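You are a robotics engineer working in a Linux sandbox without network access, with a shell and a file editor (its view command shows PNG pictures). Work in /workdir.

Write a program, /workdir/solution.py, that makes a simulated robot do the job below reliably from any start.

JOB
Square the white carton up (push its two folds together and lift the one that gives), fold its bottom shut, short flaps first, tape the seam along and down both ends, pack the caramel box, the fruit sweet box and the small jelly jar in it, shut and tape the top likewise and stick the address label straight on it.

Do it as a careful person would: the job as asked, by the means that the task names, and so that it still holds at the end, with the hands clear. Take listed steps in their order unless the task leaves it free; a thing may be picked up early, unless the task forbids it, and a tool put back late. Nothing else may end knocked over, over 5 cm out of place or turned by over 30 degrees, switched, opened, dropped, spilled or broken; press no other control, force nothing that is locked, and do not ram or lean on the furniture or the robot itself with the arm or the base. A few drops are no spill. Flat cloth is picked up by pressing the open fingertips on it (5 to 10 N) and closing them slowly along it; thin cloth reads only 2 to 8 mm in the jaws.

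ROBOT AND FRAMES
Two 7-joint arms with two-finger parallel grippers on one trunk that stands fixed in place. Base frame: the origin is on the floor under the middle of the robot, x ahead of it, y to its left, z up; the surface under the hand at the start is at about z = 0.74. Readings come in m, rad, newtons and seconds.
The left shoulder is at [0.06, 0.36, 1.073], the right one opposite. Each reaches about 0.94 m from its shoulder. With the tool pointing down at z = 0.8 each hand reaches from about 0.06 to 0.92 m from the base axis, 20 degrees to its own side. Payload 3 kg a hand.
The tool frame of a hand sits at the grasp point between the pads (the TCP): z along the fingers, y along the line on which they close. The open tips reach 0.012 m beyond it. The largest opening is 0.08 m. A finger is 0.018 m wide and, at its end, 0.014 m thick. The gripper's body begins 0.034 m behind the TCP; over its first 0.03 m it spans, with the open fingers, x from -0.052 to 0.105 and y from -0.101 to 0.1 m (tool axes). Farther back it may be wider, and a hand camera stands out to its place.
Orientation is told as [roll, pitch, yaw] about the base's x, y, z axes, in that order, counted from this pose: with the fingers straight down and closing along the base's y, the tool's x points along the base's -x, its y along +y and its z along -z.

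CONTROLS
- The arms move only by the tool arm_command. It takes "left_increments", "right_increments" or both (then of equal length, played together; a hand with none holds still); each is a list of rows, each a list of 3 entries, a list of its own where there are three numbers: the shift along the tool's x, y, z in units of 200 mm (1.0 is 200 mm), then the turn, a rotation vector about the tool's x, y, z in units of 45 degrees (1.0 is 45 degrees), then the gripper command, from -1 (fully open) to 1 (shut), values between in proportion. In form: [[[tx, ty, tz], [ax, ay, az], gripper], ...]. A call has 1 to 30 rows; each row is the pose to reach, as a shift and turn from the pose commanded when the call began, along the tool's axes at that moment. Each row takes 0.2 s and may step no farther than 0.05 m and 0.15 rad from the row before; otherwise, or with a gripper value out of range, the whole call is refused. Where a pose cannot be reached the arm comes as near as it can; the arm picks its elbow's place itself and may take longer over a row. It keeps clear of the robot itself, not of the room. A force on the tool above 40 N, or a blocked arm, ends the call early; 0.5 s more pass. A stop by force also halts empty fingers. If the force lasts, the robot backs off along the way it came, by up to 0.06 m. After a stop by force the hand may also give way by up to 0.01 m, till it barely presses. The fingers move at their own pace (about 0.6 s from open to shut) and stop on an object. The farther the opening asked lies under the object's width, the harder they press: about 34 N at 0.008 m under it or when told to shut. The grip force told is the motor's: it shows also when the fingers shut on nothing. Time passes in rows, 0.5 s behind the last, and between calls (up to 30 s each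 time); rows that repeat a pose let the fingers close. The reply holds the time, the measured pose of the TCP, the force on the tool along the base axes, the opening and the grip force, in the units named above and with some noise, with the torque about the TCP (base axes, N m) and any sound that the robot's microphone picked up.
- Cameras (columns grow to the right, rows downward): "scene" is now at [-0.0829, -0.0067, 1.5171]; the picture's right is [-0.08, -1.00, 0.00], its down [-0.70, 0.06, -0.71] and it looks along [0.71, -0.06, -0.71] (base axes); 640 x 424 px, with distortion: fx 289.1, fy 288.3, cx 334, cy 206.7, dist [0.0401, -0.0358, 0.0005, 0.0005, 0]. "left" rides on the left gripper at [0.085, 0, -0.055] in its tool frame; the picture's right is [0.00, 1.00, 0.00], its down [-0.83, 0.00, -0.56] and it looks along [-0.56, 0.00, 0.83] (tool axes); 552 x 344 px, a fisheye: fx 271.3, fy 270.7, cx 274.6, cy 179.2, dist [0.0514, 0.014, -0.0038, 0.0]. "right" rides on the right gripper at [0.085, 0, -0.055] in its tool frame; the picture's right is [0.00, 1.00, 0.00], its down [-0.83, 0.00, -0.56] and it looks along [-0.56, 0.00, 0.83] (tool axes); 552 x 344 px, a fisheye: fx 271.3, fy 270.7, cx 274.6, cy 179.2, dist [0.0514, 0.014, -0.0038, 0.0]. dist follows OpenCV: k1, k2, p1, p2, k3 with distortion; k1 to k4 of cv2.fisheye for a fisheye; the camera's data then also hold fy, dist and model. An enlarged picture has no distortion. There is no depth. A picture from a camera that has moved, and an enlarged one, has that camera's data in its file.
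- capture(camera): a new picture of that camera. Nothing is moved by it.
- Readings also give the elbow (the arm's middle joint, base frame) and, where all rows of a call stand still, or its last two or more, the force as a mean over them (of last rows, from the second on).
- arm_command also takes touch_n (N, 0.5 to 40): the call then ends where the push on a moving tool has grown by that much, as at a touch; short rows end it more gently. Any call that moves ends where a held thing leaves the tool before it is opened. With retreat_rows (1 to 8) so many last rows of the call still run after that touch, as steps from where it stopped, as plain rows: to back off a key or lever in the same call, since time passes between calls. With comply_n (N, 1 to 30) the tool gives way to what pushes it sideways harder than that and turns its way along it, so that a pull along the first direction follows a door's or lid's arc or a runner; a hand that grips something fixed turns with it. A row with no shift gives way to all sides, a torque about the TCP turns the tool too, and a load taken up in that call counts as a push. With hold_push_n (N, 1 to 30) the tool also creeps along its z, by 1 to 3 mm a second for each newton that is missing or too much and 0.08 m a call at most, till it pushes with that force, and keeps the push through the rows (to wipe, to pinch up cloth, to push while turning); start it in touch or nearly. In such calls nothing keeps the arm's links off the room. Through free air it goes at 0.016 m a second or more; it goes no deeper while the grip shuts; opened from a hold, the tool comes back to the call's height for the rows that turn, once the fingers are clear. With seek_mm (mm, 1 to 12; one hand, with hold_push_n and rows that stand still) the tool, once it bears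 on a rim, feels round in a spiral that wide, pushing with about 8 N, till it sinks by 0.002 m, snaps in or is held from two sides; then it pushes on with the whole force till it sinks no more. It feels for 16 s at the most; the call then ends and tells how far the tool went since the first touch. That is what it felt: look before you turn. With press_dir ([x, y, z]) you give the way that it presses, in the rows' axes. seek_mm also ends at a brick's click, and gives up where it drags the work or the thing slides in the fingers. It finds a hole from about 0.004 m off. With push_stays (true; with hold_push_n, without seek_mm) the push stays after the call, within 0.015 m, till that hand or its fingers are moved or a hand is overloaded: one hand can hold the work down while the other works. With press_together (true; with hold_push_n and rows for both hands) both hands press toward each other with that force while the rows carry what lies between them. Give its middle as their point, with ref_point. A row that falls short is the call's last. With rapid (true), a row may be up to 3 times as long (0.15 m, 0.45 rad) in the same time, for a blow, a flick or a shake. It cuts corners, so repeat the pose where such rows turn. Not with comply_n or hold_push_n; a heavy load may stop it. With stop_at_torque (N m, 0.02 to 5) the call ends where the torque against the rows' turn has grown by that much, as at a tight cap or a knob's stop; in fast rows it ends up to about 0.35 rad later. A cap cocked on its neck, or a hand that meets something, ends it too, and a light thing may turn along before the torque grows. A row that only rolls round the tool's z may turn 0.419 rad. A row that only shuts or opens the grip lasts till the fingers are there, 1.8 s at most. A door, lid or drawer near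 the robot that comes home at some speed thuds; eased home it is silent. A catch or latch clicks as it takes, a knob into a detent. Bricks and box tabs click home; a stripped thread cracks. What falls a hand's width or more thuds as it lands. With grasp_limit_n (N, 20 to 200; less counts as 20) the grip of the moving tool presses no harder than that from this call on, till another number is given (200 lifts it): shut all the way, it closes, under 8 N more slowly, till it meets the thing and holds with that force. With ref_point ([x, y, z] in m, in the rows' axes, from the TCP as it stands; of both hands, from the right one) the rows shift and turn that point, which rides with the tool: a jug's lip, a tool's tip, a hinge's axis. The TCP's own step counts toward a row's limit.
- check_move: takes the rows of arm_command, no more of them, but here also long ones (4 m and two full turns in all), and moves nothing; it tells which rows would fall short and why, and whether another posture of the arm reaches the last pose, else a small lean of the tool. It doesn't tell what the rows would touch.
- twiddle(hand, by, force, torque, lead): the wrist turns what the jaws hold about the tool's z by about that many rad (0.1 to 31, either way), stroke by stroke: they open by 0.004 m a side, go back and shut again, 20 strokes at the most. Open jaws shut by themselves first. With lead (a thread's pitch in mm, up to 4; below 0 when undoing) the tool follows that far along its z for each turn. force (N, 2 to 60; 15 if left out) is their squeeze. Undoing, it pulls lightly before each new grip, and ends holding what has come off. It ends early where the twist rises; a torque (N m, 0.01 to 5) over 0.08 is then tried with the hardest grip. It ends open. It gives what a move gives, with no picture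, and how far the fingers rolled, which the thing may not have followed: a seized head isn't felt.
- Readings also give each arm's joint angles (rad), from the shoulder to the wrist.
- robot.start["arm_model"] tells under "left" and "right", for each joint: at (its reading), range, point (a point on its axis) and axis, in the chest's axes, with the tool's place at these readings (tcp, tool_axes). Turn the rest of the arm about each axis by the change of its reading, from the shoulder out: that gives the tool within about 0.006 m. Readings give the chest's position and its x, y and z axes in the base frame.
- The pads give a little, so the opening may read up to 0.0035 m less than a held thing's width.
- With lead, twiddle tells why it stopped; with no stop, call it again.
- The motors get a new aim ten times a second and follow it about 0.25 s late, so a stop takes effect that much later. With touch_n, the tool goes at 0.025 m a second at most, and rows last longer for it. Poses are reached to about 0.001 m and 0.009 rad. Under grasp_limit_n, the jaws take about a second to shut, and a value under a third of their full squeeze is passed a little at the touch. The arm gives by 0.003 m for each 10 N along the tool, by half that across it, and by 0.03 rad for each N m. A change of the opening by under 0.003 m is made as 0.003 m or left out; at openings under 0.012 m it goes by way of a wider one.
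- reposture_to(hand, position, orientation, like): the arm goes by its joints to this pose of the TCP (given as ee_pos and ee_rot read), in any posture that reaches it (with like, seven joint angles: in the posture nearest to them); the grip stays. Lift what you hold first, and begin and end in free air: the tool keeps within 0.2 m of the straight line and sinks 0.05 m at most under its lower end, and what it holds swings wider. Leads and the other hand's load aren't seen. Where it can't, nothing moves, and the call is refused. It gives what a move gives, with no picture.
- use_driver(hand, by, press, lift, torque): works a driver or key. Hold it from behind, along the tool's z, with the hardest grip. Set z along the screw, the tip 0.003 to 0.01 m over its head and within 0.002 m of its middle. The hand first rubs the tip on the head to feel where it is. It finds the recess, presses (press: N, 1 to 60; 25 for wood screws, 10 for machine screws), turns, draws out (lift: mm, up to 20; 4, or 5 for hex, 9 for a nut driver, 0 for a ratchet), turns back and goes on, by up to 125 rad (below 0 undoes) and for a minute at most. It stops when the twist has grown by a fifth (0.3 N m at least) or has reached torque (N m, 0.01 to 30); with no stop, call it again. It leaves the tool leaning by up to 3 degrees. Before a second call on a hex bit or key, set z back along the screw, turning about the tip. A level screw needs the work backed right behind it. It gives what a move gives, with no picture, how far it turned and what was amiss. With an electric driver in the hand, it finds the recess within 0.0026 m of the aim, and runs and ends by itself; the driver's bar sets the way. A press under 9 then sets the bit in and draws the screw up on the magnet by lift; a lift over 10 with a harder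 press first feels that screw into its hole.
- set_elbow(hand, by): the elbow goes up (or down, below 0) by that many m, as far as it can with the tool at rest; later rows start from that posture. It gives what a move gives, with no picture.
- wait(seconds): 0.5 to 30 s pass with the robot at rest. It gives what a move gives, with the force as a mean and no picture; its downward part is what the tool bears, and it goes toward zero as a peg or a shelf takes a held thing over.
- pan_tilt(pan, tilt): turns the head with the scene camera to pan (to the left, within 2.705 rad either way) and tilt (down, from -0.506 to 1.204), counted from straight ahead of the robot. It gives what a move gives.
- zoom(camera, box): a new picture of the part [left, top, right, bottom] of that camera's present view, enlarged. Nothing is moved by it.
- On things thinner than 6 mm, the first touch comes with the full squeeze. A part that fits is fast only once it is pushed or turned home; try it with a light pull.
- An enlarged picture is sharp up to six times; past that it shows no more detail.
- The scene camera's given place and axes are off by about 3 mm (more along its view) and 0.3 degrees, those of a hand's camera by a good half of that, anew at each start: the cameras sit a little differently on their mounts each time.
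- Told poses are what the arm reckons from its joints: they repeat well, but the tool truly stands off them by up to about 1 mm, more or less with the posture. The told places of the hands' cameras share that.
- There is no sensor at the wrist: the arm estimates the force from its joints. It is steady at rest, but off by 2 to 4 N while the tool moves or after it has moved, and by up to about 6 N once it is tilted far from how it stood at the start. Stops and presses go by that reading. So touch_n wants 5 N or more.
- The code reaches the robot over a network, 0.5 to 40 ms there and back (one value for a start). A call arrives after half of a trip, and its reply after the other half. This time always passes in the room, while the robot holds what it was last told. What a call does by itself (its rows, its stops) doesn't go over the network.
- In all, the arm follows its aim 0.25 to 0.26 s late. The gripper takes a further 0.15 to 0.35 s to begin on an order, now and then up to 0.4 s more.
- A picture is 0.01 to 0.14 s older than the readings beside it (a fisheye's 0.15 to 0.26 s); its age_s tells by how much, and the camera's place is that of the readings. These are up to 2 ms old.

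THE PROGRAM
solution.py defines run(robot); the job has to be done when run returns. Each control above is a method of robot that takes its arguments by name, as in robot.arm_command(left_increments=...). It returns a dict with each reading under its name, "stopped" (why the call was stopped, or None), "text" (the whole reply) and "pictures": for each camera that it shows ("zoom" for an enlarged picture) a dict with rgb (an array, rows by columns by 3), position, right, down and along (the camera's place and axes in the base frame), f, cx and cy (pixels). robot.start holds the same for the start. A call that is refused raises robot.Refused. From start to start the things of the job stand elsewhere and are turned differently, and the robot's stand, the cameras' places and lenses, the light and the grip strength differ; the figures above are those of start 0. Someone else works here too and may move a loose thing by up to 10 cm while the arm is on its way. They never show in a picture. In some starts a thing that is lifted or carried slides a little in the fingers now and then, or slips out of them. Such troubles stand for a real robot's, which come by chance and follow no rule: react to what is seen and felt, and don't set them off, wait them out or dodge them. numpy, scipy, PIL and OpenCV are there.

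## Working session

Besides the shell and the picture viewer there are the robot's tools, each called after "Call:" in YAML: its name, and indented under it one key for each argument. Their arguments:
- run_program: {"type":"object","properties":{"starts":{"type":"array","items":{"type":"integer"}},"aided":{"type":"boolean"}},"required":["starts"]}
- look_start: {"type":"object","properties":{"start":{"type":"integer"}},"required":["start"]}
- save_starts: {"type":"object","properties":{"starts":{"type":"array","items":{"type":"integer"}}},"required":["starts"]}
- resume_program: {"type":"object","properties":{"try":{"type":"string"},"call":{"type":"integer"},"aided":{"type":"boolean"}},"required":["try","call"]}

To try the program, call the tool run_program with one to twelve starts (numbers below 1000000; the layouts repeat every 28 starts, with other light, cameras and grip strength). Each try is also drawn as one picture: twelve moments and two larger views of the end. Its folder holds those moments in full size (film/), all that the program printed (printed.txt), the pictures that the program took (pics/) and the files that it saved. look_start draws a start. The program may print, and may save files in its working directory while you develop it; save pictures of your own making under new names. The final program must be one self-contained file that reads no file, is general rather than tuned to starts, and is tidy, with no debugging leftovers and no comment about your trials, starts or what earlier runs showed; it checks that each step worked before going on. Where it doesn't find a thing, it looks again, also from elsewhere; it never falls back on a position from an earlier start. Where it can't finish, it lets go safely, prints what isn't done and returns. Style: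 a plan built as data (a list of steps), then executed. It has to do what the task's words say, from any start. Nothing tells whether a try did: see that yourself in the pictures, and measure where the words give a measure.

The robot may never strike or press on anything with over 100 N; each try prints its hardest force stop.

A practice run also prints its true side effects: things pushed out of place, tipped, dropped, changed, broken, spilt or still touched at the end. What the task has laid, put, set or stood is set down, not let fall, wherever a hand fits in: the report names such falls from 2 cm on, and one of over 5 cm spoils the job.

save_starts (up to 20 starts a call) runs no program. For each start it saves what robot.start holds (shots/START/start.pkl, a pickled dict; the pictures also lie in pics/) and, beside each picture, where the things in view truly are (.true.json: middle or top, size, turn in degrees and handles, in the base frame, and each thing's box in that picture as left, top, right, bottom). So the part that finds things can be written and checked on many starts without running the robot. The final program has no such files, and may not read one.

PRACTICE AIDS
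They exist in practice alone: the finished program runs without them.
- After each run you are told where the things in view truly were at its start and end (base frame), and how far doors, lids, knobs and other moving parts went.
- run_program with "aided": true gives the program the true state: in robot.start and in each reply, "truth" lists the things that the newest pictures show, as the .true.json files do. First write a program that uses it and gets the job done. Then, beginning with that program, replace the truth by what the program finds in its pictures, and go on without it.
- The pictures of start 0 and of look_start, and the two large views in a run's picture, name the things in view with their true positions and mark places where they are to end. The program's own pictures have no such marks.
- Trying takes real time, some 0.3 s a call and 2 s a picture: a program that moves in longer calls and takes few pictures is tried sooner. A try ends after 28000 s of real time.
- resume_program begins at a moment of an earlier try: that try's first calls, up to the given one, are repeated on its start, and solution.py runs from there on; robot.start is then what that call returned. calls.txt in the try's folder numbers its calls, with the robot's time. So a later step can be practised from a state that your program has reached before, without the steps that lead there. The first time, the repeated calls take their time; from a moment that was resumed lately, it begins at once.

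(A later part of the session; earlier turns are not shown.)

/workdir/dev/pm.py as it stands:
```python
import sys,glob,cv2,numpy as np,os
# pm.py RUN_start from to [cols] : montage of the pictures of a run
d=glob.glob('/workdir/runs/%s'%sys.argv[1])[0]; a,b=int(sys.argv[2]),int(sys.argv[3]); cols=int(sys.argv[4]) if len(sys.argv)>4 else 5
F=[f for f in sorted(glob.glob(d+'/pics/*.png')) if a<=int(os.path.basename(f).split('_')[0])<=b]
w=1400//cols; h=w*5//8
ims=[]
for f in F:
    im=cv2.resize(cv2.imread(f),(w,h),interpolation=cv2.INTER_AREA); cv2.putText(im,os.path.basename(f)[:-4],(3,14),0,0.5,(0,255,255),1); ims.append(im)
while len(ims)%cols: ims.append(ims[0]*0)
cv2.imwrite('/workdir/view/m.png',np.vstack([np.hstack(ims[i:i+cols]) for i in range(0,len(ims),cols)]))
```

Call:
run_program:
  starts: [1032,1033,1034,1035,1036,1037,1038,1039,1040,1041,1042,1043]

```text
start 1032: the program ran to its end; ended at 1338 s after 617 calls; force stops 0; side effects: none; picture: runs/114_start1032/film.png
truly, at the start (base frame, m): caramel box middle [0.65, 0.202, 0.757], turned 103.0 degrees; white carton inside top [0.63, -0.119, 0.828], turned -102.0 degrees; fruit sweet box middle [0.656, 0.066, 0.755], turned -148.0 degrees; small jelly jar middle [0.912, 0.112, 0.769], turned 172.0 degrees; address label middle [0.489, -0.605, 0.815], turned -102.0 degrees; white carton back bottom flap middle [0.545, -0.274, 0.752], turned to 0.0 degrees (shut 90.0, open 0.0); white carton right bottom flap middle [0.542, -0.31, 0.745], turned to -0.0 degrees (shut 90.0, open 0.0); white carton back wall middle [0.64, -0.295, 0.752], turned to 178.0 degrees (shut 90.0, open 0.0); white carton back top flap middle [0.734, -0.316, 0.752], turned to 0.0 degrees (shut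 90.0, open 0.0); white carton front bottom flap middle [0.582, -0.109, 0.742], turned to 0.0 degrees (shut 90.0, open 0.0); red tape gun middle [0.628, -0.502, 0.769], turned -12.0 degrees; white carton left bottom flap middle [0.593, -0.075, 0.749], turned to 0.0 degrees (shut 90.0, open 0.0); white carton left wall middle [0.684, -0.095, 0.749], turned to 2.0 degrees (shut 90.0, open 0.0); white carton front top flap middle [0.77, -0.15, 0.742], turned to 0.0 degrees (shut 90.0, open 0.0); white carton left top flap middle [0.774, -0.115, 0.749], turned to 0.0 degrees (shut 90.0, open 0.0); label feeder middle [0.515, -0.611, 0.777], turned -102.0 degrees
truly, at the end (base frame, m): white carton middle [0.701, 0.106, 0.795], turned -53.0 degrees; fruit sweet box middle [0.596, 0.073, 0.762], turned 34.0 degrees; address label middle [0.666, 0.074, 0.85], turned 36.0 degrees; label feeder middle [0.515, -0.611, 0.777], turned -102.0 degrees
truly, parts that move: white carton back bottom flap turns from 90 (shut) to 0 (open) degrees: 0 at the start, -2.6 to 90.5 on the way, 90 at the end; white carton right bottom flap turns from 90 (shut) to 0 (open) degrees: -0 at the start, -0 to 155.3 on the way, 89.7 at the end; white carton back wall turns from 90 (shut) to 0 (open) degrees: 178 at the start, 45 to 178 on the way, 90.5 at the end; white carton back top flap turns from 90 (shut) to 0 (open) degrees: 0 at the start, 0 to 90.6 on the way, 90.5 at the end; white carton front bottom flap turns from 90 (shut) to 0 (open) degrees: 0 at the start, 0 to 90.6 on the way, 90 at the end; white carton left bottom flap turns from 90 (shut) to 0 (open) degrees: 0 at the start, 0 to 156.7 on the way, 89.7 at the end; white carton left wall turns from 90 (shut) to 0 (open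) degrees: 2 at the start, 2 to 135 on the way, 89.5 at the end; white carton front top flap turns from 90 (shut) to 0 (open) degrees: 0 at the start, -1.4 to 90.6 on the way, 90.5 at the end
Attempt 1 to tape the top failed: the tape gun has slid in the fingers.
The parcel is packed, taped and labelled.

start 1033: the program ran to its end; ended at 1158 s after 524 calls; force stops 0; side effects: none; picture: runs/114_start1033/film.png
truly, at the start (base frame, m): white carton middle [0.641, 0.153, 0.742], turned -83.0 degrees; caramel box middle [0.528, 0.506, 0.757], turned -60.0 degrees; white carton inside top [0.595, 0.147, 0.828], turned -83.0 degrees; fruit sweet box middle [0.626, 0.457, 0.755], turned 102.0 degrees; small jelly jar middle [0.58, 0.313, 0.769], turned -85.0 degrees; address label middle [0.675, -0.4, 0.815], turned -71.0 degrees; white carton back bottom flap middle [0.566, -0.027, 0.752], turned to 0.0 degrees (shut 90.0, open 0.0); white carton right bottom flap middle [0.574, -0.062, 0.745], turned to -0.0 degrees (shut 90.0, open 0.0); white carton left bottom flap middle [0.546, 0.177, 0.749], turned to 0.0 degrees (shut 90.0, open 0.0); white carton left wall middle [0.637, 0.188, 0.749], turned to 2.0 degrees (shut 90.0, open 0.0); white carton front bottom flap middle [0.546, 0.142, 0.742], turned to 0.0 degrees (shut 90.0, open 0.0); white carton back wall middle [0.661, -0.016, 0.752], turned to 178.0 degrees (shut 90.0, open 0.0); white carton left top flap middle [0.729, 0.198, 0.749], turned to 0.0 degrees (shut 90.0, open 0.0); white carton front top flap middle [0.737, 0.164, 0.742], turned to 0.0 degrees (shut 90.0, open 0.0)
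truly, at the end (base frame, m): white carton middle [0.702, 0.17, 0.795], turned -56.0 degrees; white carton inside top [0.63, 0.122, 0.748], turned -56.0 degrees; address label middle [0.664, 0.144, 0.85], turned 33.0 degrees
truly, parts that move: white carton back bottom flap turns from 90 (shut) to 0 (open) degrees: 0 at the start, -2.8 to 90.4 on the way, 90 at the end; white carton right bottom flap turns from 90 (shut) to 0 (open) degrees: -0 at the start, -0 to 154.3 on the way, 89.7 at the end; white carton left bottom flap turns from 90 (shut) to 0 (open) degrees: 0 at the start, 0 to 154.6 on the way, 89.7 at the end; white carton left wall turns from 90 (shut) to 0 (open) degrees: 2 at the start, 2 to 135 on the way, 88.5 at the end; white carton front bottom flap turns from 90 (shut) to 0 (open) degrees: 0 at the start, -0.2 to 90.5 on the way, 90 at the end; white carton back wall turns from 90 (shut) to 0 (open) degrees: 178 at the start, 45 to 178 on the way, 91.5 at the end; white carton left top flap turns from 90 (shut) to 0 (open) degrees: 0 at the start, 0 to 158.1 on the way, 96.7 at the end; white carton front top flap turns from 90 (shut) to 0 (open) degrees: 0 at the start, -0.4 to 90.5 on the way, 90.5 at the end
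The parcel is packed, taped and labelled.

start 1034: the program ran to its end; ended at 1334 s after 625 calls; force stops 0; side effects: none; picture: runs/114_start1034/film.png
truly, at the start (base frame, m): white carton middle [0.692, 0.181, 0.742], turned -78.0 degrees; caramel box middle [0.519, 0.415, 0.757], turned -163.0 degrees; white carton inside top [0.646, 0.171, 0.828], turned -78.0 degrees; fruit sweet box middle [0.821, 0.492, 0.755], turned 20.0 degrees; small jelly jar middle [0.844, 0.395, 0.769], turned -72.0 degrees; address label middle [0.722, -0.329, 0.815], turned -78.0 degrees; white carton back bottom flap middle [0.634, -0.006, 0.752], turned to 0.0 degrees (shut 90.0, open 0.0); white carton back wall middle [0.728, 0.015, 0.752], turned to 178.0 degrees (shut 90.0, open 0.0); red tape gun middle [0.805, -0.178, 0.769], turned 12.0 degrees; white carton left bottom flap middle [0.594, 0.195, 0.749], turned to 0.0 degrees (shut 90.0, open 0.0); label feeder middle [0.748, -0.324, 0.777], turned -78.0 degrees; white carton back top flap middle [0.822, 0.036, 0.752], turned to 0.0 degrees (shut 90.0, open 0.0); white carton front bottom flap middle [0.598, 0.16, 0.742], turned to 0.0 degrees (shut 90.0, open 0.0); white carton left wall middle [0.684, 0.215, 0.749], turned to 2.0 degrees (shut 90.0, open 0.0); white carton left top flap middle [0.774, 0.235, 0.749], turned to 0.0 degrees (shut 90.0, open 0.0)
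truly, at the end (base frame, m): white carton middle [0.704, 0.185, 0.795], turned -56.0 degrees; white carton inside top [0.632, 0.137, 0.748], turned -56.0 degrees; address label middle [0.672, 0.15, 0.85], turned -147.0 degrees
truly, parts that move: white carton back bottom flap turns from 90 (shut) to 0 (open) degrees: 0 at the start, -2.9 to 90.5 on the way, 90 at the end; white carton back wall turns from 90 (shut) to 0 (open) degrees: 178 at the start, 45 to 178 on the way, 91.5 at the end; white carton left bottom flap turns from 90 (shut) to 0 (open) degrees: 0 at the start, 0 to 151.3 on the way, 89.7 at the end; white carton back top flap turns from 90 (shut) to 0 (open) degrees: 0 at the start, 0 to 90.5 on the way, 90.4 at the end; white carton front bottom flap turns from 90 (shut) to 0 (open) degrees: 0 at the start, 0 to 90.4 on the way, 90 at the end; white carton left wall turns from 90 (shut) to 0 (open) degrees: 2 at the start, 2 to 135 on the way, 88.5 at the end; white carton left top flap turns from 90 (shut) to 0 (open) degrees: 0 at the start, 0 to 153.2 on the way, 93.4 at the end; white carton front top flap turns from 90 (shut) to 0 (open) degrees: 0 at the start, -0.2 to 90.4 on the way, 90.4 at the end
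The parcel is packed, taped and labelled.

start 1035: the program ran to its end; ended at 1226 s after 557 calls; force stops 0; side effects: none; picture: runs/114_start1035/film.png
truly, at the start (base frame, m): white carton middle [0.688, 0.115, 0.742], turned -84.0 degrees; caramel box middle [0.682, 0.344, 0.757], turned 35.0 degrees; white carton inside top [0.641, 0.11, 0.828], turned -84.0 degrees; fruit sweet box middle [0.816, 0.421, 0.755], turned -140.0 degrees; small jelly jar middle [0.811, 0.294, 0.769], turned 107.0 degrees; address label middle [0.633, -0.445, 0.815], turned -75.0 degrees; white carton right bottom flap middle [0.618, -0.099, 0.745], turned to -0.0 degrees (shut 90.0, open 0.0); white carton back bottom flap middle [0.611, -0.064, 0.752], turned to 0.0 degrees (shut 90.0, open 0.0); red tape gun middle [0.749, -0.25, 0.769], turned -11.0 degrees; white carton back wall middle [0.706, -0.053, 0.752], turned to 178.0 degrees (shut 90.0, open 0.0); white carton back top flap middle [0.802, -0.043, 0.752], turned to 0.0 degrees (shut 90.0, open 0.0); white carton left bottom flap middle [0.592, 0.14, 0.749], turned to 0.0 degrees (shut 90.0, open 0.0); label feeder middle [0.658, -0.438, 0.777], turned -75.0 degrees; white carton front bottom flap middle [0.592, 0.105, 0.742], turned to 0.0 degrees (shut 90.0, open 0.0); white carton left wall middle [0.684, 0.15, 0.749], turned to 2.0 degrees (shut 90.0, open 0.0)
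truly, at the end (base frame, m): white carton middle [0.75, 0.162, 0.795], turned -55.0 degrees; white carton inside top [0.679, 0.112, 0.748], turned -55.0 degrees; address label middle [0.719, 0.136, 0.85], turned -145.0 degrees
truly, parts that move: white carton right bottom flap turns from 90 (shut) to 0 (open) degrees: -0 at the start, -0 to 155.2 on the way, 89.7 at the end; white carton back bottom flap turns from 90 (shut) to 0 (open) degrees: 0 at the start, -2.7 to 90.4 on the way, 90 at the end; white carton back wall turns from 90 (shut) to 0 (open) degrees: 178 at the start, 45 to 178 on the way, 91.8 at the end; white carton back top flap turns from 90 (shut) to 0 (open) degrees: 0 at the start, 0 to 90.4 on the way, 90.3 at the end; white carton left bottom flap turns from 90 (shut) to 0 (open) degrees: 0 at the start, 0 to 155.6 on the way, 89.7 at the end; white carton front bottom flap turns from 90 (shut) to 0 (open) degrees: 0 at the start, 0 to 90.5 on the way, 90 at the end; white carton left wall turns from 90 (shut) to 0 (open) degrees: 2 at the start, 2 to 135 on the way, 88.2 at the end; white carton left top flap turns from 90 (shut) to 0 (open) degrees: 0 at the start, 0 to 158.9 on the way, 97.2 at the end
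The parcel is packed, taped and labelled.

start 1036: the program ran to its end; ended at 1129 s after 521 calls; force stops 0; side effects: none; picture: runs/114_start1036/film.png
truly, at the start (base frame, m): white carton middle [0.647, 0.03, 0.742], turned -77.0 degrees; caramel box middle [0.574, 0.294, 0.757], turned -132.0 degrees; white carton inside top [0.601, 0.019, 0.828], turned -77.0 degrees; fruit sweet box middle [0.681, 0.316, 0.755], turned -108.0 degrees; small jelly jar middle [0.833, 0.338, 0.769], turned -159.0 degrees; address label middle [0.706, -0.485, 0.815], turned -97.0 degrees; white carton left bottom flap middle [0.549, 0.044, 0.749], turned to 0.0 degrees (shut 90.0, open 0.0); white carton left wall middle [0.639, 0.064, 0.749], turned to 2.0 degrees (shut 90.0, open 0.0); white carton back bottom flap middle [0.59, -0.157, 0.752], turned to 0.0 degrees (shut 90.0, open 0.0); white carton right bottom flap middle [0.602, -0.191, 0.745], turned to -0.0 degrees (shut 90.0, open 0.0); white carton front bottom flap middle [0.553, 0.009, 0.742], turned to 0.0 degrees (shut 90.0, open 0.0); white carton left top flap middle [0.729, 0.084, 0.749], turned to 0.0 degrees (shut 90.0, open 0.0); white carton back wall middle [0.684, -0.136, 0.752], turned to 178.0 degrees (shut 90.0, open 0.0); white carton front top flap middle [0.741, 0.051, 0.742], turned to 0.0 degrees (shut 90.0, open 0.0); red tape gun middle [0.697, -0.328, 0.769], turned 4.0 degrees; white carton back top flap middle [0.778, -0.115, 0.752], turned to 0.0 degrees (shut 90.0, open 0.0)
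truly, at the end (base frame, m): white carton middle [0.651, 0.103, 0.795], turned -59.0 degrees; white carton inside top [0.576, 0.059, 0.748], turned -59.0 degrees; address label middle [0.61, 0.076, 0.851], turned -150.0 degrees
truly, parts that move: white carton left bottom flap turns from 90 (shut) to 0 (open) degrees: 0 at the start, 0 to 148.2 on the way, 89.7 at the end; white carton left wall turns from 90 (shut) to 0 (open) degrees: 2 at the start, 2 to 135 on the way, 88.8 at the end; white carton back bottom flap turns from 90 (shut) to 0 (open) degrees: 0 at the start, -2.7 to 90.4 on the way, 90 at the end; white carton right bottom flap turns from 90 (shut) to 0 (open) degrees: -0 at the start, -0 to 164.4 on the way, 89.7 at the end; white carton front bottom flap turns from 90 (shut) to 0 (open) degrees: 0 at the start, 0 to 90.4 on the way, 90 at the end; white carton left top flap turns from 90 (shut) to 0 (open) degrees: 0 at the start, 0 to 155.1 on the way, 94.8 at the end; white carton back wall turns from 90 (shut) to 0 (open) degrees: 178 at the start, 45 to 178 on the way, 91.2 at the end; white carton front top flap turns from 90 (shut) to 0 (open) degrees: 0 at the start, -0.5 to 90.5 on the way, 90.4 at the end
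The parcel is packed, taped and labelled.

start 1037: the program ran to its end; ended at 1388 s after 693 calls; force stops 0; side effects: none; picture: runs/114_start1037/film.png
truly, at the start (base frame, m): white carton middle [0.642, 0.184, 0.742], turned -78.0 degrees; caramel box middle [0.806, 0.354, 0.757], turned -178.0 degrees; white carton inside top [0.596, 0.174, 0.828], turned -78.0 degrees; fruit sweet box middle [0.692, 0.449, 0.755], turned 82.0 degrees; small jelly jar middle [0.496, 0.469, 0.769], turned 136.0 degrees; address label middle [0.671, -0.326, 0.815], turned -78.0 degrees; white carton left bottom flap middle [0.544, 0.199, 0.749], turned to 0.0 degrees (shut 90.0, open 0.0); white carton front bottom flap middle [0.548, 0.164, 0.742], turned to 0.0 degrees (shut 90.0, open 0.0); white carton left wall middle [0.635, 0.218, 0.749], turned to 2.0 degrees (shut 90.0, open 0.0); white carton back bottom flap middle [0.584, -0.002, 0.752], turned to 0.0 degrees (shut 90.0, open 0.0); white carton left top flap middle [0.725, 0.238, 0.749], turned to 0.0 degrees (shut 90.0, open 0.0); white carton front top flap middle [0.736, 0.204, 0.742], turned to 0.0 degrees (shut 90.0, open 0.0); white carton back wall middle [0.678, 0.018, 0.752], turned to 178.0 degrees (shut 90.0, open 0.0)
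truly, at the end (base frame, m): white carton middle [0.662, 0.104, 0.795], turned -58.0 degrees; address label middle [0.622, 0.077, 0.85], turned -147.0 degrees
truly, parts that move: white carton left bottom flap turns from 90 (shut) to 0 (open) degrees: 0 at the start, 0 to 165.5 on the way, 89.7 at the end; white carton front bottom flap turns from 90 (shut) to 0 (open) degrees: 0 at the start, 0 to 90.9 on the way, 90 at the end; white carton left wall turns from 90 (shut) to 0 (open) degrees: 2 at the start, 2 to 135 on the way, 89.6 at the end; white carton back bottom flap turns from 90 (shut) to 0 (open) degrees: 0 at the start, -2.8 to 90.8 on the way, 90 at the end; white carton left top flap turns from 90 (shut) to 0 (open) degrees: 0 at the start, 0 to 140.3 on the way, 93.4 at the end; white carton front top flap turns from 90 (shut) to 0 (open) degrees: 0 at the start, -0.5 to 90.5 on the way, 90.5 at the end; white carton back wall turns from 90 (shut) to 0 (open) degrees: 178 at the start, 45 to 178 on the way, 90.4 at the end; white carton back top flap turns from 90 (shut) to 0 (open) degrees: 0 at the start, -0.8 to 90.6 on the way, 90.5 at the end
Attempt 1 to check the label failed: the label does not lie straight on the top.
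Attempt 1 to take the label failed: the label is not to be seen.
Attempt 2 to take the label failed: the label is not to be seen.
Attempt 3 to take the label failed: the label is not to be seen.
Attempt 4 to take the label failed: the label is not to be seen.
Not done: take the label; stick the label on; press the label down; check the label; slide the parcel aside; fetch the tape gun; slide the tape gun back; take the hands away.

start 1038: the program ran to its end; ended at 1407 s after 676 calls; force stops 0; side effects: none; picture: runs/114_start1038/film.png
truly, at the start (base frame, m): white carton middle [0.657, 0.235, 0.742], turned -85.0 degrees; caramel box middle [0.496, 0.497, 0.757], turned 99.0 degrees; white carton inside top [0.61, 0.231, 0.828], turned -85.0 degrees; fruit sweet box middle [0.597, 0.531, 0.755], turned -155.0 degrees; small jelly jar middle [0.59, 0.412, 0.769], turned -170.0 degrees; address label middle [0.622, -0.275, 0.815], turned -85.0 degrees; white carton back bottom flap middle [0.576, 0.057, 0.752], turned to 0.0 degrees (shut 90.0, open 0.0); white carton right bottom flap middle [0.583, 0.023, 0.745], turned to -0.0 degrees (shut 90.0, open 0.0); white carton back wall middle [0.672, 0.066, 0.752], turned to 178.0 degrees (shut 90.0, open 0.0); red tape gun middle [0.724, -0.135, 0.769], turned 5.0 degrees; white carton front bottom flap middle [0.561, 0.227, 0.742], turned to 0.0 degrees (shut 90.0, open 0.0); label feeder middle [0.648, -0.273, 0.777], turned -85.0 degrees; white carton back top flap middle [0.768, 0.074, 0.752], turned to 0.0 degrees (shut 90.0, open 0.0); white carton left bottom flap middle [0.562, 0.262, 0.749], turned to 0.0 degrees (shut 90.0, open 0.0); white carton left wall middle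 [0.654, 0.27, 0.749], turned to 2.0 degrees (shut 90.0, open 0.0)
truly, at the end (base frame, m): white carton middle [0.653, 0.278, 0.795], turned -53.0 degrees; address label middle [0.616, 0.252, 0.85], turned -144.0 degrees
truly, parts that move: white carton back bottom flap turns from 90 (shut) to 0 (open) degrees: 0 at the start, -2.7 to 90.6 on the way, 90 at the end; white carton right bottom flap turns from 90 (shut) to 0 (open) degrees: -0 at the start, -0 to 155.9 on the way, 89.7 at the end; white carton back wall turns from 90 (shut) to 0 (open) degrees: 178 at the start, 45 to 178 on the way, 90.4 at the end; white carton front bottom flap turns from 90 (shut) to 0 (open) degrees: 0 at the start, 0 to 90.6 on the way, 90 at the end; white carton back top flap turns from 90 (shut) to 0 (open) degrees: 0 at the start, -0.1 to 90.6 on the way, 90.5 at the end; white carton left bottom flap turns from 90 (shut) to 0 (open) degrees: 0 at the start, 0 to 156.5 on the way, 89.7 at the end; white carton left wall turns from 90 (shut) to 0 (open) degrees: 2 at the start, 2 to 135 on the way, 89.6 at the end; white carton left top flap turns from 90 (shut) to 0 (open) degrees: 0 at the start, 0 to 154.7 on the way, 94.5 at the end
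Attempt 1 to fetch the tape gun failed: the tape gun has not come down on the table as it should.
The parcel is packed, taped and labelled.

start 1039: the program ran to its end; ended at 1333 s after 620 calls; force stops 0; side effects: none; picture: runs/114_start1039/film.png
truly, at the start (base frame, m): white carton middle [0.6, 0.179, 0.742], turned -81.0 degrees; caramel box middle [0.472, 0.465, 0.757], turned 175.0 degrees; white carton inside top [0.554, 0.172, 0.828], turned -81.0 degrees; fruit sweet box middle [0.702, 0.372, 0.755], turned -1.0 degrees; small jelly jar middle [0.694, 0.499, 0.769], turned 16.0 degrees; address label middle [0.601, -0.332, 0.815], turned -81.0 degrees; white carton back wall middle [0.627, 0.011, 0.752], turned to 178.0 degrees (shut 90.0, open 0.0); white carton back top flap middle [0.722, 0.027, 0.752], turned to 0.0 degrees (shut 90.0, open 0.0); white carton back bottom flap middle [0.532, -0.004, 0.752], turned to 0.0 degrees (shut 90.0, open 0.0); white carton right bottom flap middle [0.541, -0.038, 0.745], turned to -0.0 degrees (shut 90.0, open 0.0); red tape gun middle [0.693, -0.185, 0.769], turned 9.0 degrees; white carton left bottom flap middle [0.503, 0.199, 0.749], turned to 0.0 degrees (shut 90.0, open 0.0); white carton front top flap middle [0.695, 0.194, 0.742], turned to 0.0 degrees (shut 90.0, open 0.0); white carton left wall middle [0.595, 0.214, 0.749], turned to 2.0 degrees (shut 90.0, open 0.0); white carton front bottom flap middle [0.505, 0.164, 0.742], turned to 0.0 degrees (shut 90.0, open 0.0); white carton left top flap middle [0.686, 0.228, 0.749], turned to 0.0 degrees (shut 90.0, open 0.0)
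truly, at the end (base frame, m): white carton middle [0.63, 0.206, 0.795], turned -56.0 degrees; white carton inside top [0.558, 0.158, 0.748], turned -56.0 degrees; fruit sweet box middle [0.523, 0.179, 0.762], turned -149.0 degrees; address label middle [0.59, 0.184, 0.85], turned -147.0 degrees
truly, parts that move: white carton back wall turns from 90 (shut) to 0 (open) degrees: 178 at the start, 45 to 178 on the way, 89.3 at the end; white carton back top flap turns from 90 (shut) to 0 (open) degrees: 0 at the start, 0 to 90.5 on the way, 90.4 at the end; white carton back bottom flap turns from 90 (shut) to 0 (open) degrees: 0 at the start, -2.8 to 90.5 on the way, 90 at the end; white carton right bottom flap turns from 90 (shut) to 0 (open) degrees: -0 at the start, -0 to 149.3 on the way, 89.7 at the end; white carton left bottom flap turns from 90 (shut) to 0 (open) degrees: 0 at the start, 0 to 160 on the way, 89.7 at the end; white carton front top flap turns from 90 (shut) to 0 (open) degrees: 0 at the start, -0.2 to 90.5 on the way, 90.4 at the end; white carton left wall turns from 90 (shut) to 0 (open) degrees: 2 at the start, 2 to 135 on the way, 90.7 at the end; white carton front bottom flap turns from 90 (shut) to 0 (open) degrees: 0 at the start, 0 to 90.4 on the way, 90 at the end
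The parcel is packed, taped and labelled.

start 1040: the program ran to its end; ended at 1305 s after 590 calls; force stops 0; side effects: none; picture: runs/114_start1040/film.png
truly, at the start (base frame, m): white carton middle [0.697, 0.192, 0.742], turned -82.0 degrees; caramel box middle [0.926, 0.448, 0.757], turned 114.0 degrees; white carton inside top [0.65, 0.185, 0.828], turned -82.0 degrees; fruit sweet box middle [0.786, 0.596, 0.755], turned 148.0 degrees; small jelly jar middle [0.636, 0.433, 0.769], turned 143.0 degrees; address label middle [0.729, -0.337, 0.815], turned -85.0 degrees; white carton back bottom flap middle [0.624, 0.01, 0.752], turned to 0.0 degrees (shut 90.0, open 0.0); white carton back wall middle [0.72, 0.023, 0.752], turned to 178.0 degrees (shut 90.0, open 0.0); white carton front bottom flap middle [0.601, 0.179, 0.742], turned to 0.0 degrees (shut 90.0, open 0.0); white carton left bottom flap middle [0.601, 0.214, 0.749], turned to 0.0 degrees (shut 90.0, open 0.0); white carton left wall middle [0.692, 0.226, 0.749], turned to 2.0 degrees (shut 90.0, open 0.0); white carton back top flap middle [0.815, 0.036, 0.752], turned to 0.0 degrees (shut 90.0, open 0.0)
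truly, at the end (base frame, m): white carton middle [0.762, 0.149, 0.795], turned -55.0 degrees; caramel box middle [0.737, 0.096, 0.763], turned -145.0 degrees; white carton inside top [0.69, 0.1, 0.748], turned -55.0 degrees; address label middle [0.727, 0.119, 0.85], turned -146.0 degrees
truly, parts that move: white carton back bottom flap turns from 90 (shut) to 0 (open) degrees: 0 at the start, -2.8 to 90.3 on the way, 90 at the end; white carton back wall turns from 90 (shut) to 0 (open) degrees: 178 at the start, 45 to 178 on the way, 92.3 at the end; white carton front bottom flap turns from 90 (shut) to 0 (open) degrees: 0 at the start, 0 to 90.5 on the way, 90 at the end; white carton left bottom flap turns from 90 (shut) to 0 (open) degrees: 0 at the start, 0 to 164.6 on the way, 89.7 at the end; white carton left wall turns from 90 (shut) to 0 (open) degrees: 2 at the start, 2 to 135 on the way, 87.7 at the end; white carton back top flap turns from 90 (shut) to 0 (open) degrees: 0 at the start, 0 to 90.4 on the way, 90.3 at the end; white carton left top flap turns from 90 (shut) to 0 (open) degrees: 0 at the start, 0 to 157.8 on the way, 96.4 at the end; white carton front top flap turns from 90 (shut) to 0 (open) degrees: 0 at the start, -0.1 to 90.4 on the way, 90.4 at the end
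The parcel is packed, taped and labelled.

start 1041: the program ran to its end; ended at 1345 s after 623 calls; force stops 1, the hardest at 40 N; side effects: none; picture: runs/114_start1041/film.png
truly, at the start (base frame, m): white carton middle [0.616, 0.287, 0.742], turned -60.0 degrees; caramel box middle [0.508, 0.522, 0.757], turned 114.0 degrees; white carton inside top [0.575, 0.264, 0.828], turned -60.0 degrees; fruit sweet box middle [0.628, 0.548, 0.755], turned -104.0 degrees; small jelly jar middle [0.747, 0.626, 0.769], turned 154.0 degrees; address label middle [0.729, -0.223, 0.815], turned -75.0 degrees; white carton back bottom flap middle [0.616, 0.092, 0.752], turned to 0.0 degrees (shut 90.0, open 0.0); red tape gun middle [0.754, -0.044, 0.769], turned 13.0 degrees; white carton back wall middle [0.7, 0.139, 0.752], turned to 178.0 degrees (shut 90.0, open 0.0); white carton left bottom flap middle [0.518, 0.272, 0.749], turned to 0.0 degrees (shut 90.0, open 0.0); white carton left wall middle [0.599, 0.318, 0.749], turned to 2.0 degrees (shut 90.0, open 0.0); white carton front bottom flap middle [0.532, 0.24, 0.742], turned to 0.0 degrees (shut 90.0, open 0.0); label feeder middle [0.754, -0.217, 0.777], turned -75.0 degrees; white carton back top flap middle [0.784, 0.187, 0.752], turned to 0.0 degrees (shut 90.0, open 0.0); white carton left top flap middle [0.679, 0.363, 0.749], turned to 0.0 degrees (shut 90.0, open 0.0); white carton front top flap middle [0.7, 0.335, 0.742], turned to 0.0 degrees (shut 90.0, open 0.0)
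truly, at the end (base frame, m): white carton middle [0.692, 0.299, 0.795], turned -59.0 degrees; white carton inside top [0.618, 0.255, 0.748], turned -59.0 degrees; address label middle [0.652, 0.27, 0.85], turned -150.0 degrees
truly, parts that move: white carton back bottom flap turns from 90 (shut) to 0 (open) degrees: 0 at the start, -2.7 to 90.4 on the way, 90 at the end; white carton back wall turns from 90 (shut) to 0 (open) degrees: 178 at the start, 45 to 178 on the way, 92.3 at the end; white carton left bottom flap turns from 90 (shut) to 0 (open) degrees: 0 at the start, 0 to 156.1 on the way, 89.7 at the end; white carton left wall turns from 90 (shut) to 0 (open) degrees: 2 at the start, 2 to 135 on the way, 87.7 at the end; white carton front bottom flap turns from 90 (shut) to 0 (open) degrees: 0 at the start, -0.3 to 90.4 on the way, 90 at the end; white carton back top flap turns from 90 (shut) to 0 (open) degrees: 0 at the start, 0 to 90.4 on the way, 90.3 at the end; white carton left top flap turns from 90 (shut) to 0 (open) degrees: 0 at the start, 0 to 155.9 on the way, 95 at the end; white carton front top flap turns from 90 (shut) to 0 (open) degrees: 0 at the start, -0.2 to 90.4 on the way, 90.3 at the end
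The parcel is packed, taped and labelled.

start 1042: the program ran to its end; ended at 1154 s after 524 calls; force stops 0; side effects: none; picture: runs/114_start1042/film.png
truly, at the start (base frame, m): white carton middle [0.689, -0.012, 0.742], turned -74.0 degrees; caramel box middle [0.607, 0.225, 0.757], turned 29.0 degrees; white carton inside top [0.643, -0.025, 0.828], turned -74.0 degrees; fruit sweet box middle [0.712, 0.355, 0.755], turned 55.0 degrees; small jelly jar middle [0.826, 0.173, 0.769], turned 67.0 degrees; address label middle [0.566, -0.535, 0.815], turned -100.0 degrees; white carton back bottom flap middle [0.642, -0.202, 0.752], turned to 0.0 degrees (shut 90.0, open 0.0); red tape gun middle [0.714, -0.362, 0.769], turned 0.0 degrees; white carton back wall middle [0.735, -0.176, 0.752], turned to 178.0 degrees (shut 90.0, open 0.0); white carton back top flap middle [0.827, -0.15, 0.752], turned to -0.0 degrees (shut 90.0, open 0.0); white carton front bottom flap middle [0.596, -0.038, 0.742], turned to 0.0 degrees (shut 90.0, open 0.0); label feeder middle [0.591, -0.54, 0.777], turned -100.0 degrees; white carton left bottom flap middle [0.59, -0.003, 0.749], turned to 0.0 degrees (shut 90.0, open 0.0); white carton left wall middle [0.679, 0.022, 0.749], turned to 2.0 degrees (shut 90.0, open 0.0); white carton left top flap middle [0.768, 0.047, 0.749], turned to 0.0 degrees (shut 90.0, open 0.0); white carton front top flap middle [0.781, 0.014, 0.742], turned to 0.0 degrees (shut 90.0, open 0.0)
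truly, at the end (base frame, m): white carton middle [0.656, 0.083, 0.795], turned -56.0 degrees; white carton inside top [0.584, 0.035, 0.748], turned -56.0 degrees; address label middle [0.618, 0.058, 0.85], turned -147.0 degrees
truly, parts that move: white carton back bottom flap turns from 90 (shut) to 0 (open) degrees: 0 at the start, -2.7 to 90.6 on the way, 90 at the end; white carton back wall turns from 90 (shut) to 0 (open) degrees: 178 at the start, 45 to 178 on the way, 90.8 at the end; white carton back top flap turns from 90 (shut) to 0 (open) degrees: -0 at the start, -0.8 to 90.6 on the way, 90.5 at the end; white carton front bottom flap turns from 90 (shut) to 0 (open) degrees: 0 at the start, 0 to 90.6 on the way, 90 at the end; white carton left bottom flap turns from 90 (shut) to 0 (open) degrees: 0 at the start, 0 to 151 on the way, 89.7 at the end; white carton left wall turns from 90 (shut) to 0 (open) degrees: 2 at the start, 2 to 135 on the way, 89.2 at the end; white carton left top flap turns from 90 (shut) to 0 (open) degrees: 0 at the start, 0 to 155.3 on the way, 94.9 at the end; white carton front top flap turns from 90 (shut) to 0 (open) degrees: 0 at the start, -1.5 to 90.5 on the way, 90.5 at the end
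The parcel is packed, taped and labelled.

start 1043: the program ran to its end; ended at 1214 s after 548 calls; force stops 0; side effects: none; picture: runs/114_start1043/film.png
truly, at the start (base frame, m): white carton middle [0.698, 0.132, 0.742], turned -85.0 degrees; caramel box middle [0.638, 0.298, 0.757], turned 10.0 degrees; white carton inside top [0.651, 0.128, 0.828], turned -85.0 degrees; fruit sweet box middle [0.759, 0.397, 0.755], turned 91.0 degrees; small jelly jar middle [0.619, 0.382, 0.769], turned -104.0 degrees; address label middle [0.736, -0.414, 0.815], turned -103.0 degrees; white carton back bottom flap middle [0.617, -0.046, 0.752], turned to 0.0 degrees (shut 90.0, open 0.0); white carton back wall middle [0.713, -0.037, 0.752], turned to 178.0 degrees (shut 90.0, open 0.0); red tape gun middle [0.777, -0.238, 0.769], turned 10.0 degrees; white carton back top flap middle [0.809, -0.029, 0.752], turned to 0.0 degrees (shut 90.0, open 0.0); white carton front bottom flap middle [0.602, 0.124, 0.742], turned to 0.0 degrees (shut 90.0, open 0.0); label feeder middle [0.762, -0.42, 0.777], turned -103.0 degrees; white carton left bottom flap middle [0.603, 0.159, 0.749], turned to 0.0 degrees (shut 90.0, open 0.0); white carton left wall middle [0.695, 0.167, 0.749], turned to 2.0 degrees (shut 90.0, open 0.0)
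truly, at the end (base frame, m): white carton middle [0.721, 0.18, 0.795], turned -51.0 degrees; white carton inside top [0.654, 0.125, 0.748], turned -51.0 degrees; address label middle [0.688, 0.143, 0.85], turned -141.0 degrees
truly, parts that move: white carton back bottom flap turns from 90 (shut) to 0 (open) degrees: 0 at the start, -2.9 to 90.4 on the way, 90 at the end; white carton back wall turns from 90 (shut) to 0 (open) degrees: 178 at the start, 45 to 178 on the way, 92.3 at the end; white carton back top flap turns from 90 (shut) to 0 (open) degrees: 0 at the start, -0.5 to 90.4 on the way, 90.3 at the end; white carton front bottom flap turns from 90 (shut) to 0 (open) degrees: 0 at the start, 0 to 90.4 on the way, 90 at the end; white carton left bottom flap turns from 90 (shut) to 0 (open) degrees: 0 at the start, 0 to 158.9 on the way, 89.7 at the end; white carton left wall turns from 90 (shut) to 0 (open) degrees: 2 at the start, 2 to 135 on the way, 87.7 at the end; white carton left top flap turns from 90 (shut) to 0 (open) degrees: 0 at the start, 0 to 157.1 on the way, 96 at the end; white carton front top flap turns from 90 (shut) to 0 (open) degrees: 0 at the start, -0.1 to 90.4 on the way, 90.4 at the end
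The parcel is packed, taped and labelled.
```

```bash
cd /workdir; ls runs/114_start1037/pics | grep png | tail -52 | tr '\n' ' '; sed -n '/^# -* pictures/,/^def hunt/p' solution.py | head -210; sed -n '/^class Carton/,/^def /p' solution.py | head -70
```

```text
477_right.png 478_scene.png 487_left.png 488_right.png 499_left.png 500_right.png 501_scene.png 512_right.png 520_left.png 536_left.png 537_scene.png 538_right.png 588_left.png 589_right.png 591_left.png 593_right.png 600_right.png 607_left.png 640_left.png 641_right.png 649_right.png 653_scene.png 654_zoom.png 655_zoom.png 658_left.png 660_left.png 664_right.png 666_right.png 675_right.png 679_scene.png 680_zoom.png 681_zoom.png 684_left.png 686_left.png 690_right.png 692_right.png 701_right.png 705_scene.png 706_zoom.png 707_zoom.png 710_left.png 712_left.png 716_right.png 718_right.png 727_right.png 731_scene.png 732_zoom.png 733_zoom.png 736_left.png 738_left.png 742_right.png 744_right.png # ---------------------------------------------------------------- pictures

class View:
    """A picture with its camera and the balls that cover the robot's own parts."""

    def __init__(self, picture, middles, radii):
        self.data = picture
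        self.eye = np.array(picture['position'])
        self.R = np.array([picture['right'], picture['down'], picture['along']])
        self.rgb = np.asarray(picture['rgb'], np.float32)
        outside = norm(middles - self.eye) > radii + 0.01
        self.middles, self.radii = middles[outside] - self.eye, radii[outside]

    def pixels(self, points):
        local = (points - self.eye) @ self.R.T
        x, y = np.moveaxis(local[..., :2] / np.maximum(local[..., 2:], 1e-3), -1, 0)
        r2 = x * x + y * y + 1e-12
        k = self.data.get('dist')
        if self.data.get('model') == 'fisheye':
            t = np.arctan(np.sqrt(r2))
            x, y = np.array([x, y]) * t * np.polyval([*k[::-1], 1], t * t) / np.sqrt(r2)
        elif k is not None:
            scale = np.polyval([k[4], k[1], k[0], 1], np.minimum(r2, 2.2))
            x, y = (x * scale + 2 * k[2] * x * y + k[3] * (r2 + 2 * x * x),
                    y * scale + 2 * k[3] * x * y + k[2] * (r2 + 2 * y * y))
        return self.data['cx'] + self.data['f'] * x, self.data['cy'] + self.data.get('fy', self.data['f']) * y

    def hidden(self, points):
        rays = (points - self.eye).astype(np.float32)
        far = norm(rays)
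        hit = np.zeros(far.shape, bool)
        for middle, radius in zip(self.middles.astype(np.float32), self.radii):
            depth = rays @ middle / far
            hit |= (depth > np.sqrt(middle @ middle - radius ** 2)) & (depth < far)
        return hit

    def colours(self, points):
        """The colour in which each point shows; not a number outside the picture or behind the robot."""
        x, y = self.pixels(points)
        rgb = np.stack([ndimage.map_coordinates(self.rgb[..., i], [y, x], order=1, cval=np.nan) for i in range(3)], -1)
        rgb[self.hidden(points)] = np.nan
        return rgb


def plane(box, size):
    """A grid of points over the top of a box."""
    a, b = (np.arange(-h, h + size / 2, size) for h in box.half[:2])
    return box.at(0, 0, box.half[2]) + a[:, None, None] * box.R[:, 0] + b[:, None] * box.R[:, 1]


def ramp(value, low, high):
    return np.clip((value - low) / (high - low), 0, 1)


def tint(rgb, a, b):
    """How much stronger one channel is than another."""
    return np.log((rgb[..., a] + 6) / (rgb[..., b] + 6))


def green(rgb):
    return 1.0 * (tint(rgb, 1, 0) > 0.05)


def ochre(rgb):
    return (tint(rgb, 1, 2) - tint(rgb, 0, 1) > 0.2) * (tint(rgb, 0, 1) > 0.05) - green(rgb)


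def yellower(inside, outside):
    return tint(outside, 1, 2) - tint(outside, 0, 1) - tint(inside, 1, 2) + tint(inside, 0, 1)


def greener(inside, outside):
    return tint(outside, 1, 0) - tint(inside, 1, 0)


# How well the colours inside and outside of an edge suit each kind of edge, from 0 to 1.

def any_edge(inside, outside):
    return ramp(norm(np.log((inside + 10) / (outside + 10))), 0.08, 0.45)


def white_edge(inside, outside):
    return ramp(np.log((inside[..., 2] + 10) / (outside[..., 2] + 10)), 0.05, 0.35) * ramp(tint(inside, 0, 2), 0.5, 0.3)


def glare_edge(inside, outside):
    return ramp(np.log((inside.mean(-1) + 10) / (outside.mean(-1) + 10)), 0.03, 0.18) * ramp(inside.mean(-1), 190, 220)


def yellow_rim(inside, outside):
    return white_edge(inside, outside) * ramp(greener(inside, outside), 0.05, 0.01) * ramp(yellower(inside, outside), 0.03, 0.2)


def yellow_glare(inside, outside):
    return glare_edge(inside, outside) * ramp(greener(inside, outside), 0.05, 0.01)


def green_rim(inside, outside):
    return white_edge(inside, outside) * ramp(greener(inside, outside), -0.02, 0.08)


def green_glare(inside, outside):
    return glare_edge(inside, outside) * np.maximum(ramp(yellower(inside, outside), 0.25, 0.1), ramp(greener(inside, outside), 0, 0.08))


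def ochre_face(inside, _):
    return ramp(tint(inside, 1, 2) - tint(inside, 0, 1), 0.1, 0.3) * (1 - green(inside))


def green_face(inside, _):
    return ramp(tint(inside, 1, 0), 0, 0.1)


def jar_face(inside, outside):
    return np.maximum(ochre_face(inside, outside), white_edge(inside, outside) * ramp(inside[..., 0], 120, 160))


def face_edge(kind, inside, outside):
    return any_edge(inside, outside) * kind(inside, outside)


def dark_rim(inside, outside):
    return ramp(np.log((inside[..., 0] + 10) / (outside[..., 0] + 10)), 0.2, 0.7) * ramp(tint(outside, 0, 2), 0.25, 0.05)


def red_edge(inside, outside):
    return ramp(tint(inside, 0, 1) - tint(outside, 0, 1), 0.05, 0.3) * ramp(tint(inside, 0, 1), 0.55, 0.8)


def gold_edge(inside, outside):
    gold = ramp(tint(inside, 1, 2) - tint(inside, 0, 1), 0.0, 0.2) * ramp(tint(inside, 0, 1), 0.5, 0.38)
    return any_edge(inside, outside) * np.maximum(gold, ramp(inside[..., 0], 205, 230))


def grey_edge(inside, outside):
    return any_edge(inside, outside) * ramp(tint(inside, 0, 2), 0.35, 0.2)


def wood_edge(inside, outside):
    return any_edge(inside, outside) * ramp(tint(inside, 0, 2), 0.1, 0.25)


class Outline:
    """Points on the edges of a thing, each with its way along the edge, its way outward and its kind of edge."""

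    def __init__(self, *parts):
        self.points, self.along, self.out, self.kinds = (np.concatenate(column) for column in zip(*parts))

    def moved(self, pose):
        return Outline((self.points @ pose.R.T + pose.p, self.along @ pose.R.T, self.out @ pose.R.T, self.kinds))

    def outward(self, eye):
        """For each point, the way across the edge and out of the thing as it is seen from the eye."""
        across = unit(np.cross(self.along, self.points - eye))
        return across * np.sign((across * self.out).sum(1, keepdims=True))


class Panels:
    """The outline of white panels, each given by a corner and two sides."""

    def __init__(self, panels):
        self.panels = np.array(panels)
        corner, a, b = self.panels.transpose(1, 0, 2)
        starts, sides = np.vstack([corner, corner + b, corner, corner + a]), np.vstack([a, a, b, b])
        self.points = (starts[:, None] + np.linspace(0.1, 0.9, 8)[:, None] * sides[:, None]).reshape(-1, 3)
        self.along = np.repeat(sides, 8, 0)
        self.kinds = [white_edge] * len(self.points)

    def covers(self, eye, points):
        corner, a, b = self.panels.transpose(1, 0, 2)
        depth, s, t = np.linalg.inv(np.stack([corner - eye, a, b], 2)).transpose(1, 0, 2) @ (points - eye).T
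        return ((s > 0) & (s < depth) & (t > 0) & (t < depth)).any(0)[:, None]

    def outward(self, eye):
        """As for an outline, but nought where a panel lies on both sides of the edge."""
        across = unit(np.cross(self.along, self.points - eye))
        return across * (1.0 * self.covers(eye, self.points - 0.003 * across) - self.covers(eye, self.points + 0.003 * across))


def edges(corners, kind, spacing=0.008, closed=True):
    """Part of an outline: level edges that run anticlockwise."""
    corners = np.array(corners, float)
    points, along = [], []
    for a, b in zip(corners, np.roll(corners, -1, 0)[:None if closed else -1]):
        count = max(1, round(norm(b - a) / spacing))
        points += [a + (b - a) * (i + 0.5) / count for i in range(count)]
        along += [unit(b - a)] * count
    return points, along, np.cross(along, Z), [kind] * len(points)


def face(corners, kind):
    """Part of an outline: points within a face, where no edge is looked for."""
    points, along, out, kinds = edges(corners, kind)
    return points, along, 0 * out, kinds


def oblong(a, b, z, x=0.0, y=0.0):
    return [(x + a, y - b, z), (x + a, y + b, z), (x - a, y + b, z), (x - a, y - b, z)]


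def circle(radius, z, x=0.0, y=0.0):
    return [(x + radius * cos(a), y + radius * sin(a), z) for a in range(0, 360, 15)]


def spot(view, outline, area, yaws, cell=0.003, skip=()):
    """The best place (x, y, yaw) for an outline within an area, and how well it suits there."""
    margin = int(norm(outline.points[:, :2]).max() / cell) + 2
    level = TABLE + outline.points[:, 2].mean()
    grid = plane(Box((*area.c[:2], level), area.R, (*(area.half[:2] + margin * cell), 0)), cell)
    rgb = view.colours(grid)
class Carton:
    """The carton as it stands: its place, its height when shut, how far its upper flaps are folded, and how far it is out of square."""

    def __init__(self, place, height, short=0.0, long=0.0, skew=0.0):
        self.place, self.height, self.short, self.long, self.skew = vec(*place), height, short, long, skew
        self.pose = laid(*place) + Z * height
        self.at = self.pose.at
        self.u, self.w, _ = self.pose.R.T

    def changed(self, **changes):
        return Carton(**dict(place=self.place, height=self.height, short=self.short, long=self.long, skew=self.skew) | changes)

    def panels(self, x, y, yaw, skew=0.0, *bends):
        """Its outline at another place, out of square by so much, and with each flap bent a little further."""
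        top = laid(x, y, yaw) + Z * self.height
        u, w = top.R[:, 0], turn(Z, skew) @ top.R[:, 1]
        a, b = u * (LONG + CARD), w * (WIDE + CARD)
        panels = prism(top.p - a - b - Z * CARD / 2, 2 * a, 2 * b, Z * (CARD - self.height))
        hinges = [(s * u, LONG, w * WIDE, 1.5, self.short) for s in (-1, 1)] + [(s * w, WIDE, u * LONG, 0.5, self.long) for s in (-1, 1)]
        for (out, reach, half, layers, angle), bend in zip(hinges, bends or [0] * 4):
            along = Z * cos(angle + bend) - out * sin(angle + bend)
            outside = out * cos(angle + bend) + Z * sin(angle + bend)
            panels.append((top.p + out * reach + (out / 2 + outside / 2 - Z * layers) * CARD - half, 2 * half, along * FLAP))
        return Panels(panels)

    def blocks(self):
        """Its walls and flaps, and its middle once the short flaps are down."""
        panels = self.panels(*self.place).panels
        return [Box(corner + (a + b) / 2, axes(np.cross(a, b), a), (norm(a) / 2, norm(b) / 2, 0))
                for corner, a, b in (panels if self.short else np.delete(panels, 4, 0))]


# ---------------------------------------------------------------- paths of the hands

TIP, TIP_HALF, TIP_THICK = 0.012, 0.0088, 0.014
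GUN_GRIP = Pose((-0.041, -0.018, 0.029), axes(vec(sin(25), 0, -cos(25)), X), 0.045)
GUN_ROLLER, GUN_HUB = vec(0.141, -0.05, 0.029), vec(0.037, 0.008, 0.054)
GUN_BALLS = [*((0.037 + 0.026 * cos(a), 0.008 + 0.026 * sin(a), 0.029, 0.034) for a in range(0, 360, 72)),
             (0.125, -0.04, 0.029, 0.03), (-0.138, -0.018, 0.029, 0.02), (-0.1, -0.018, 0.029, 0.02)]
ROLLER, TAIL = 0.0125, 0.047    # the roller's radius; how far it runs down each end
GUN_TILTS = (110, 60)    # how far the gun points down as it comes on to the top, and to cut
ROLLER_PUSH = (8, 6.5, 5.6)    # how hard the roller presses, in N: less the farther it is to the side of the jaws
PUSH_GIVE, TWIST_GIVE = 0.0004, 2.5    # how far arm and grip yield: m for each N, degrees for each N m
PAD = 0.025    # the length over which the pads bear on the gun's handle
LABEL_ASIDE = 0.042    # how far from the seam the label's middle lies


def leaning(toward, deg, camera):
```

```bash
cd /workdir && python3 dev/pm.py 114_start1037 640 641 2; sed -n '/^def suits/,/^def hunt/p;/^def fit/,/^def [a-eg-z]/p' solution.py | head -50
```

```text
def fit(views, model, guess, doubt, reach=0.008):
    """The numbers that lay the model's outline on the edges in the views, and the share of it that is found."""
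    values = guess = np.array(guess, float)
    for span in (reach, reach / 2, 0.003):
        outline, marks, seen = model(*values), [], 0
        for view in views:
            across = outline.outward(view.eye)
            pixel = np.median(norm(outline.points - view.eye)) / view.data['f']
            offsets = np.arange(-span - pixel, span + 1.01 * pixel, pixel / 4)
            rgb = view.colours(outline.points[:, None] + offsets[:, None] * across[:, None])
            inside, outside, offsets = rgb[:, :-8], rgb[:, 8:], offsets[4:-4]
            strength = norm(inside - outside)
            shown = np.isfinite(strength).all(1) & (norm(across) > 0)
            suits = np.array([kind(i, o) for kind, i, o in zip(outline.kinds, inside, outside)])
            strength = np.nan_to_num(strength * (ndimage.maximum_filter1d(np.nan_to_num(suits), 7) > 0.15))
            pick = (strength * np.exp(-0.5 * (offsets / span) ** 2)).argmax(1)
            good = shown & (strength.max(1) > 8)
            marks.append((good, (outline.points + offsets[pick, None] * across)[good], across[good]))
            seen += shown.sum()

        def misses(values):
            points = model(*values).points
            return np.hstack([((points[good] - mark) * across).sum(1) / 0.0008 for good, mark, across in marks])

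        values = least_squares(lambda v: np.hstack([misses(v), (v - guess) / doubt]), values, loss='cauchy', x_scale=doubt).x
    return values, (np.abs(misses(values)) < 2.5).sum() / max(seen, 0.4 * len(outline.points))


# ---------------------------------------------------------------- the things
# The carton's axes are u (along its long walls, to the right), w (level, away from the robot) and up.

LONG, WIDE, HIGH, FLAP, CARD = 0.12, 0.085, 0.053, 0.086, 0.0035    # half lengths of the walls; flap; thickness
FOLDS = (-0.122, 0.292)     # where the flat carton ends along u
FLAT = 2    # the angle of its short walls as it comes
CARAMEL, FRUIT, JAR = 'caramel box', 'fruit sweet box', 'jelly jar'
GOODS = {CARAMEL: vec(0.095, 0.052, 0.034), FRUIT: vec(0.11, 0.048, 0.03), JAR: vec(0.052, 0.052, 0.058)}


def block(x, y, z):
```

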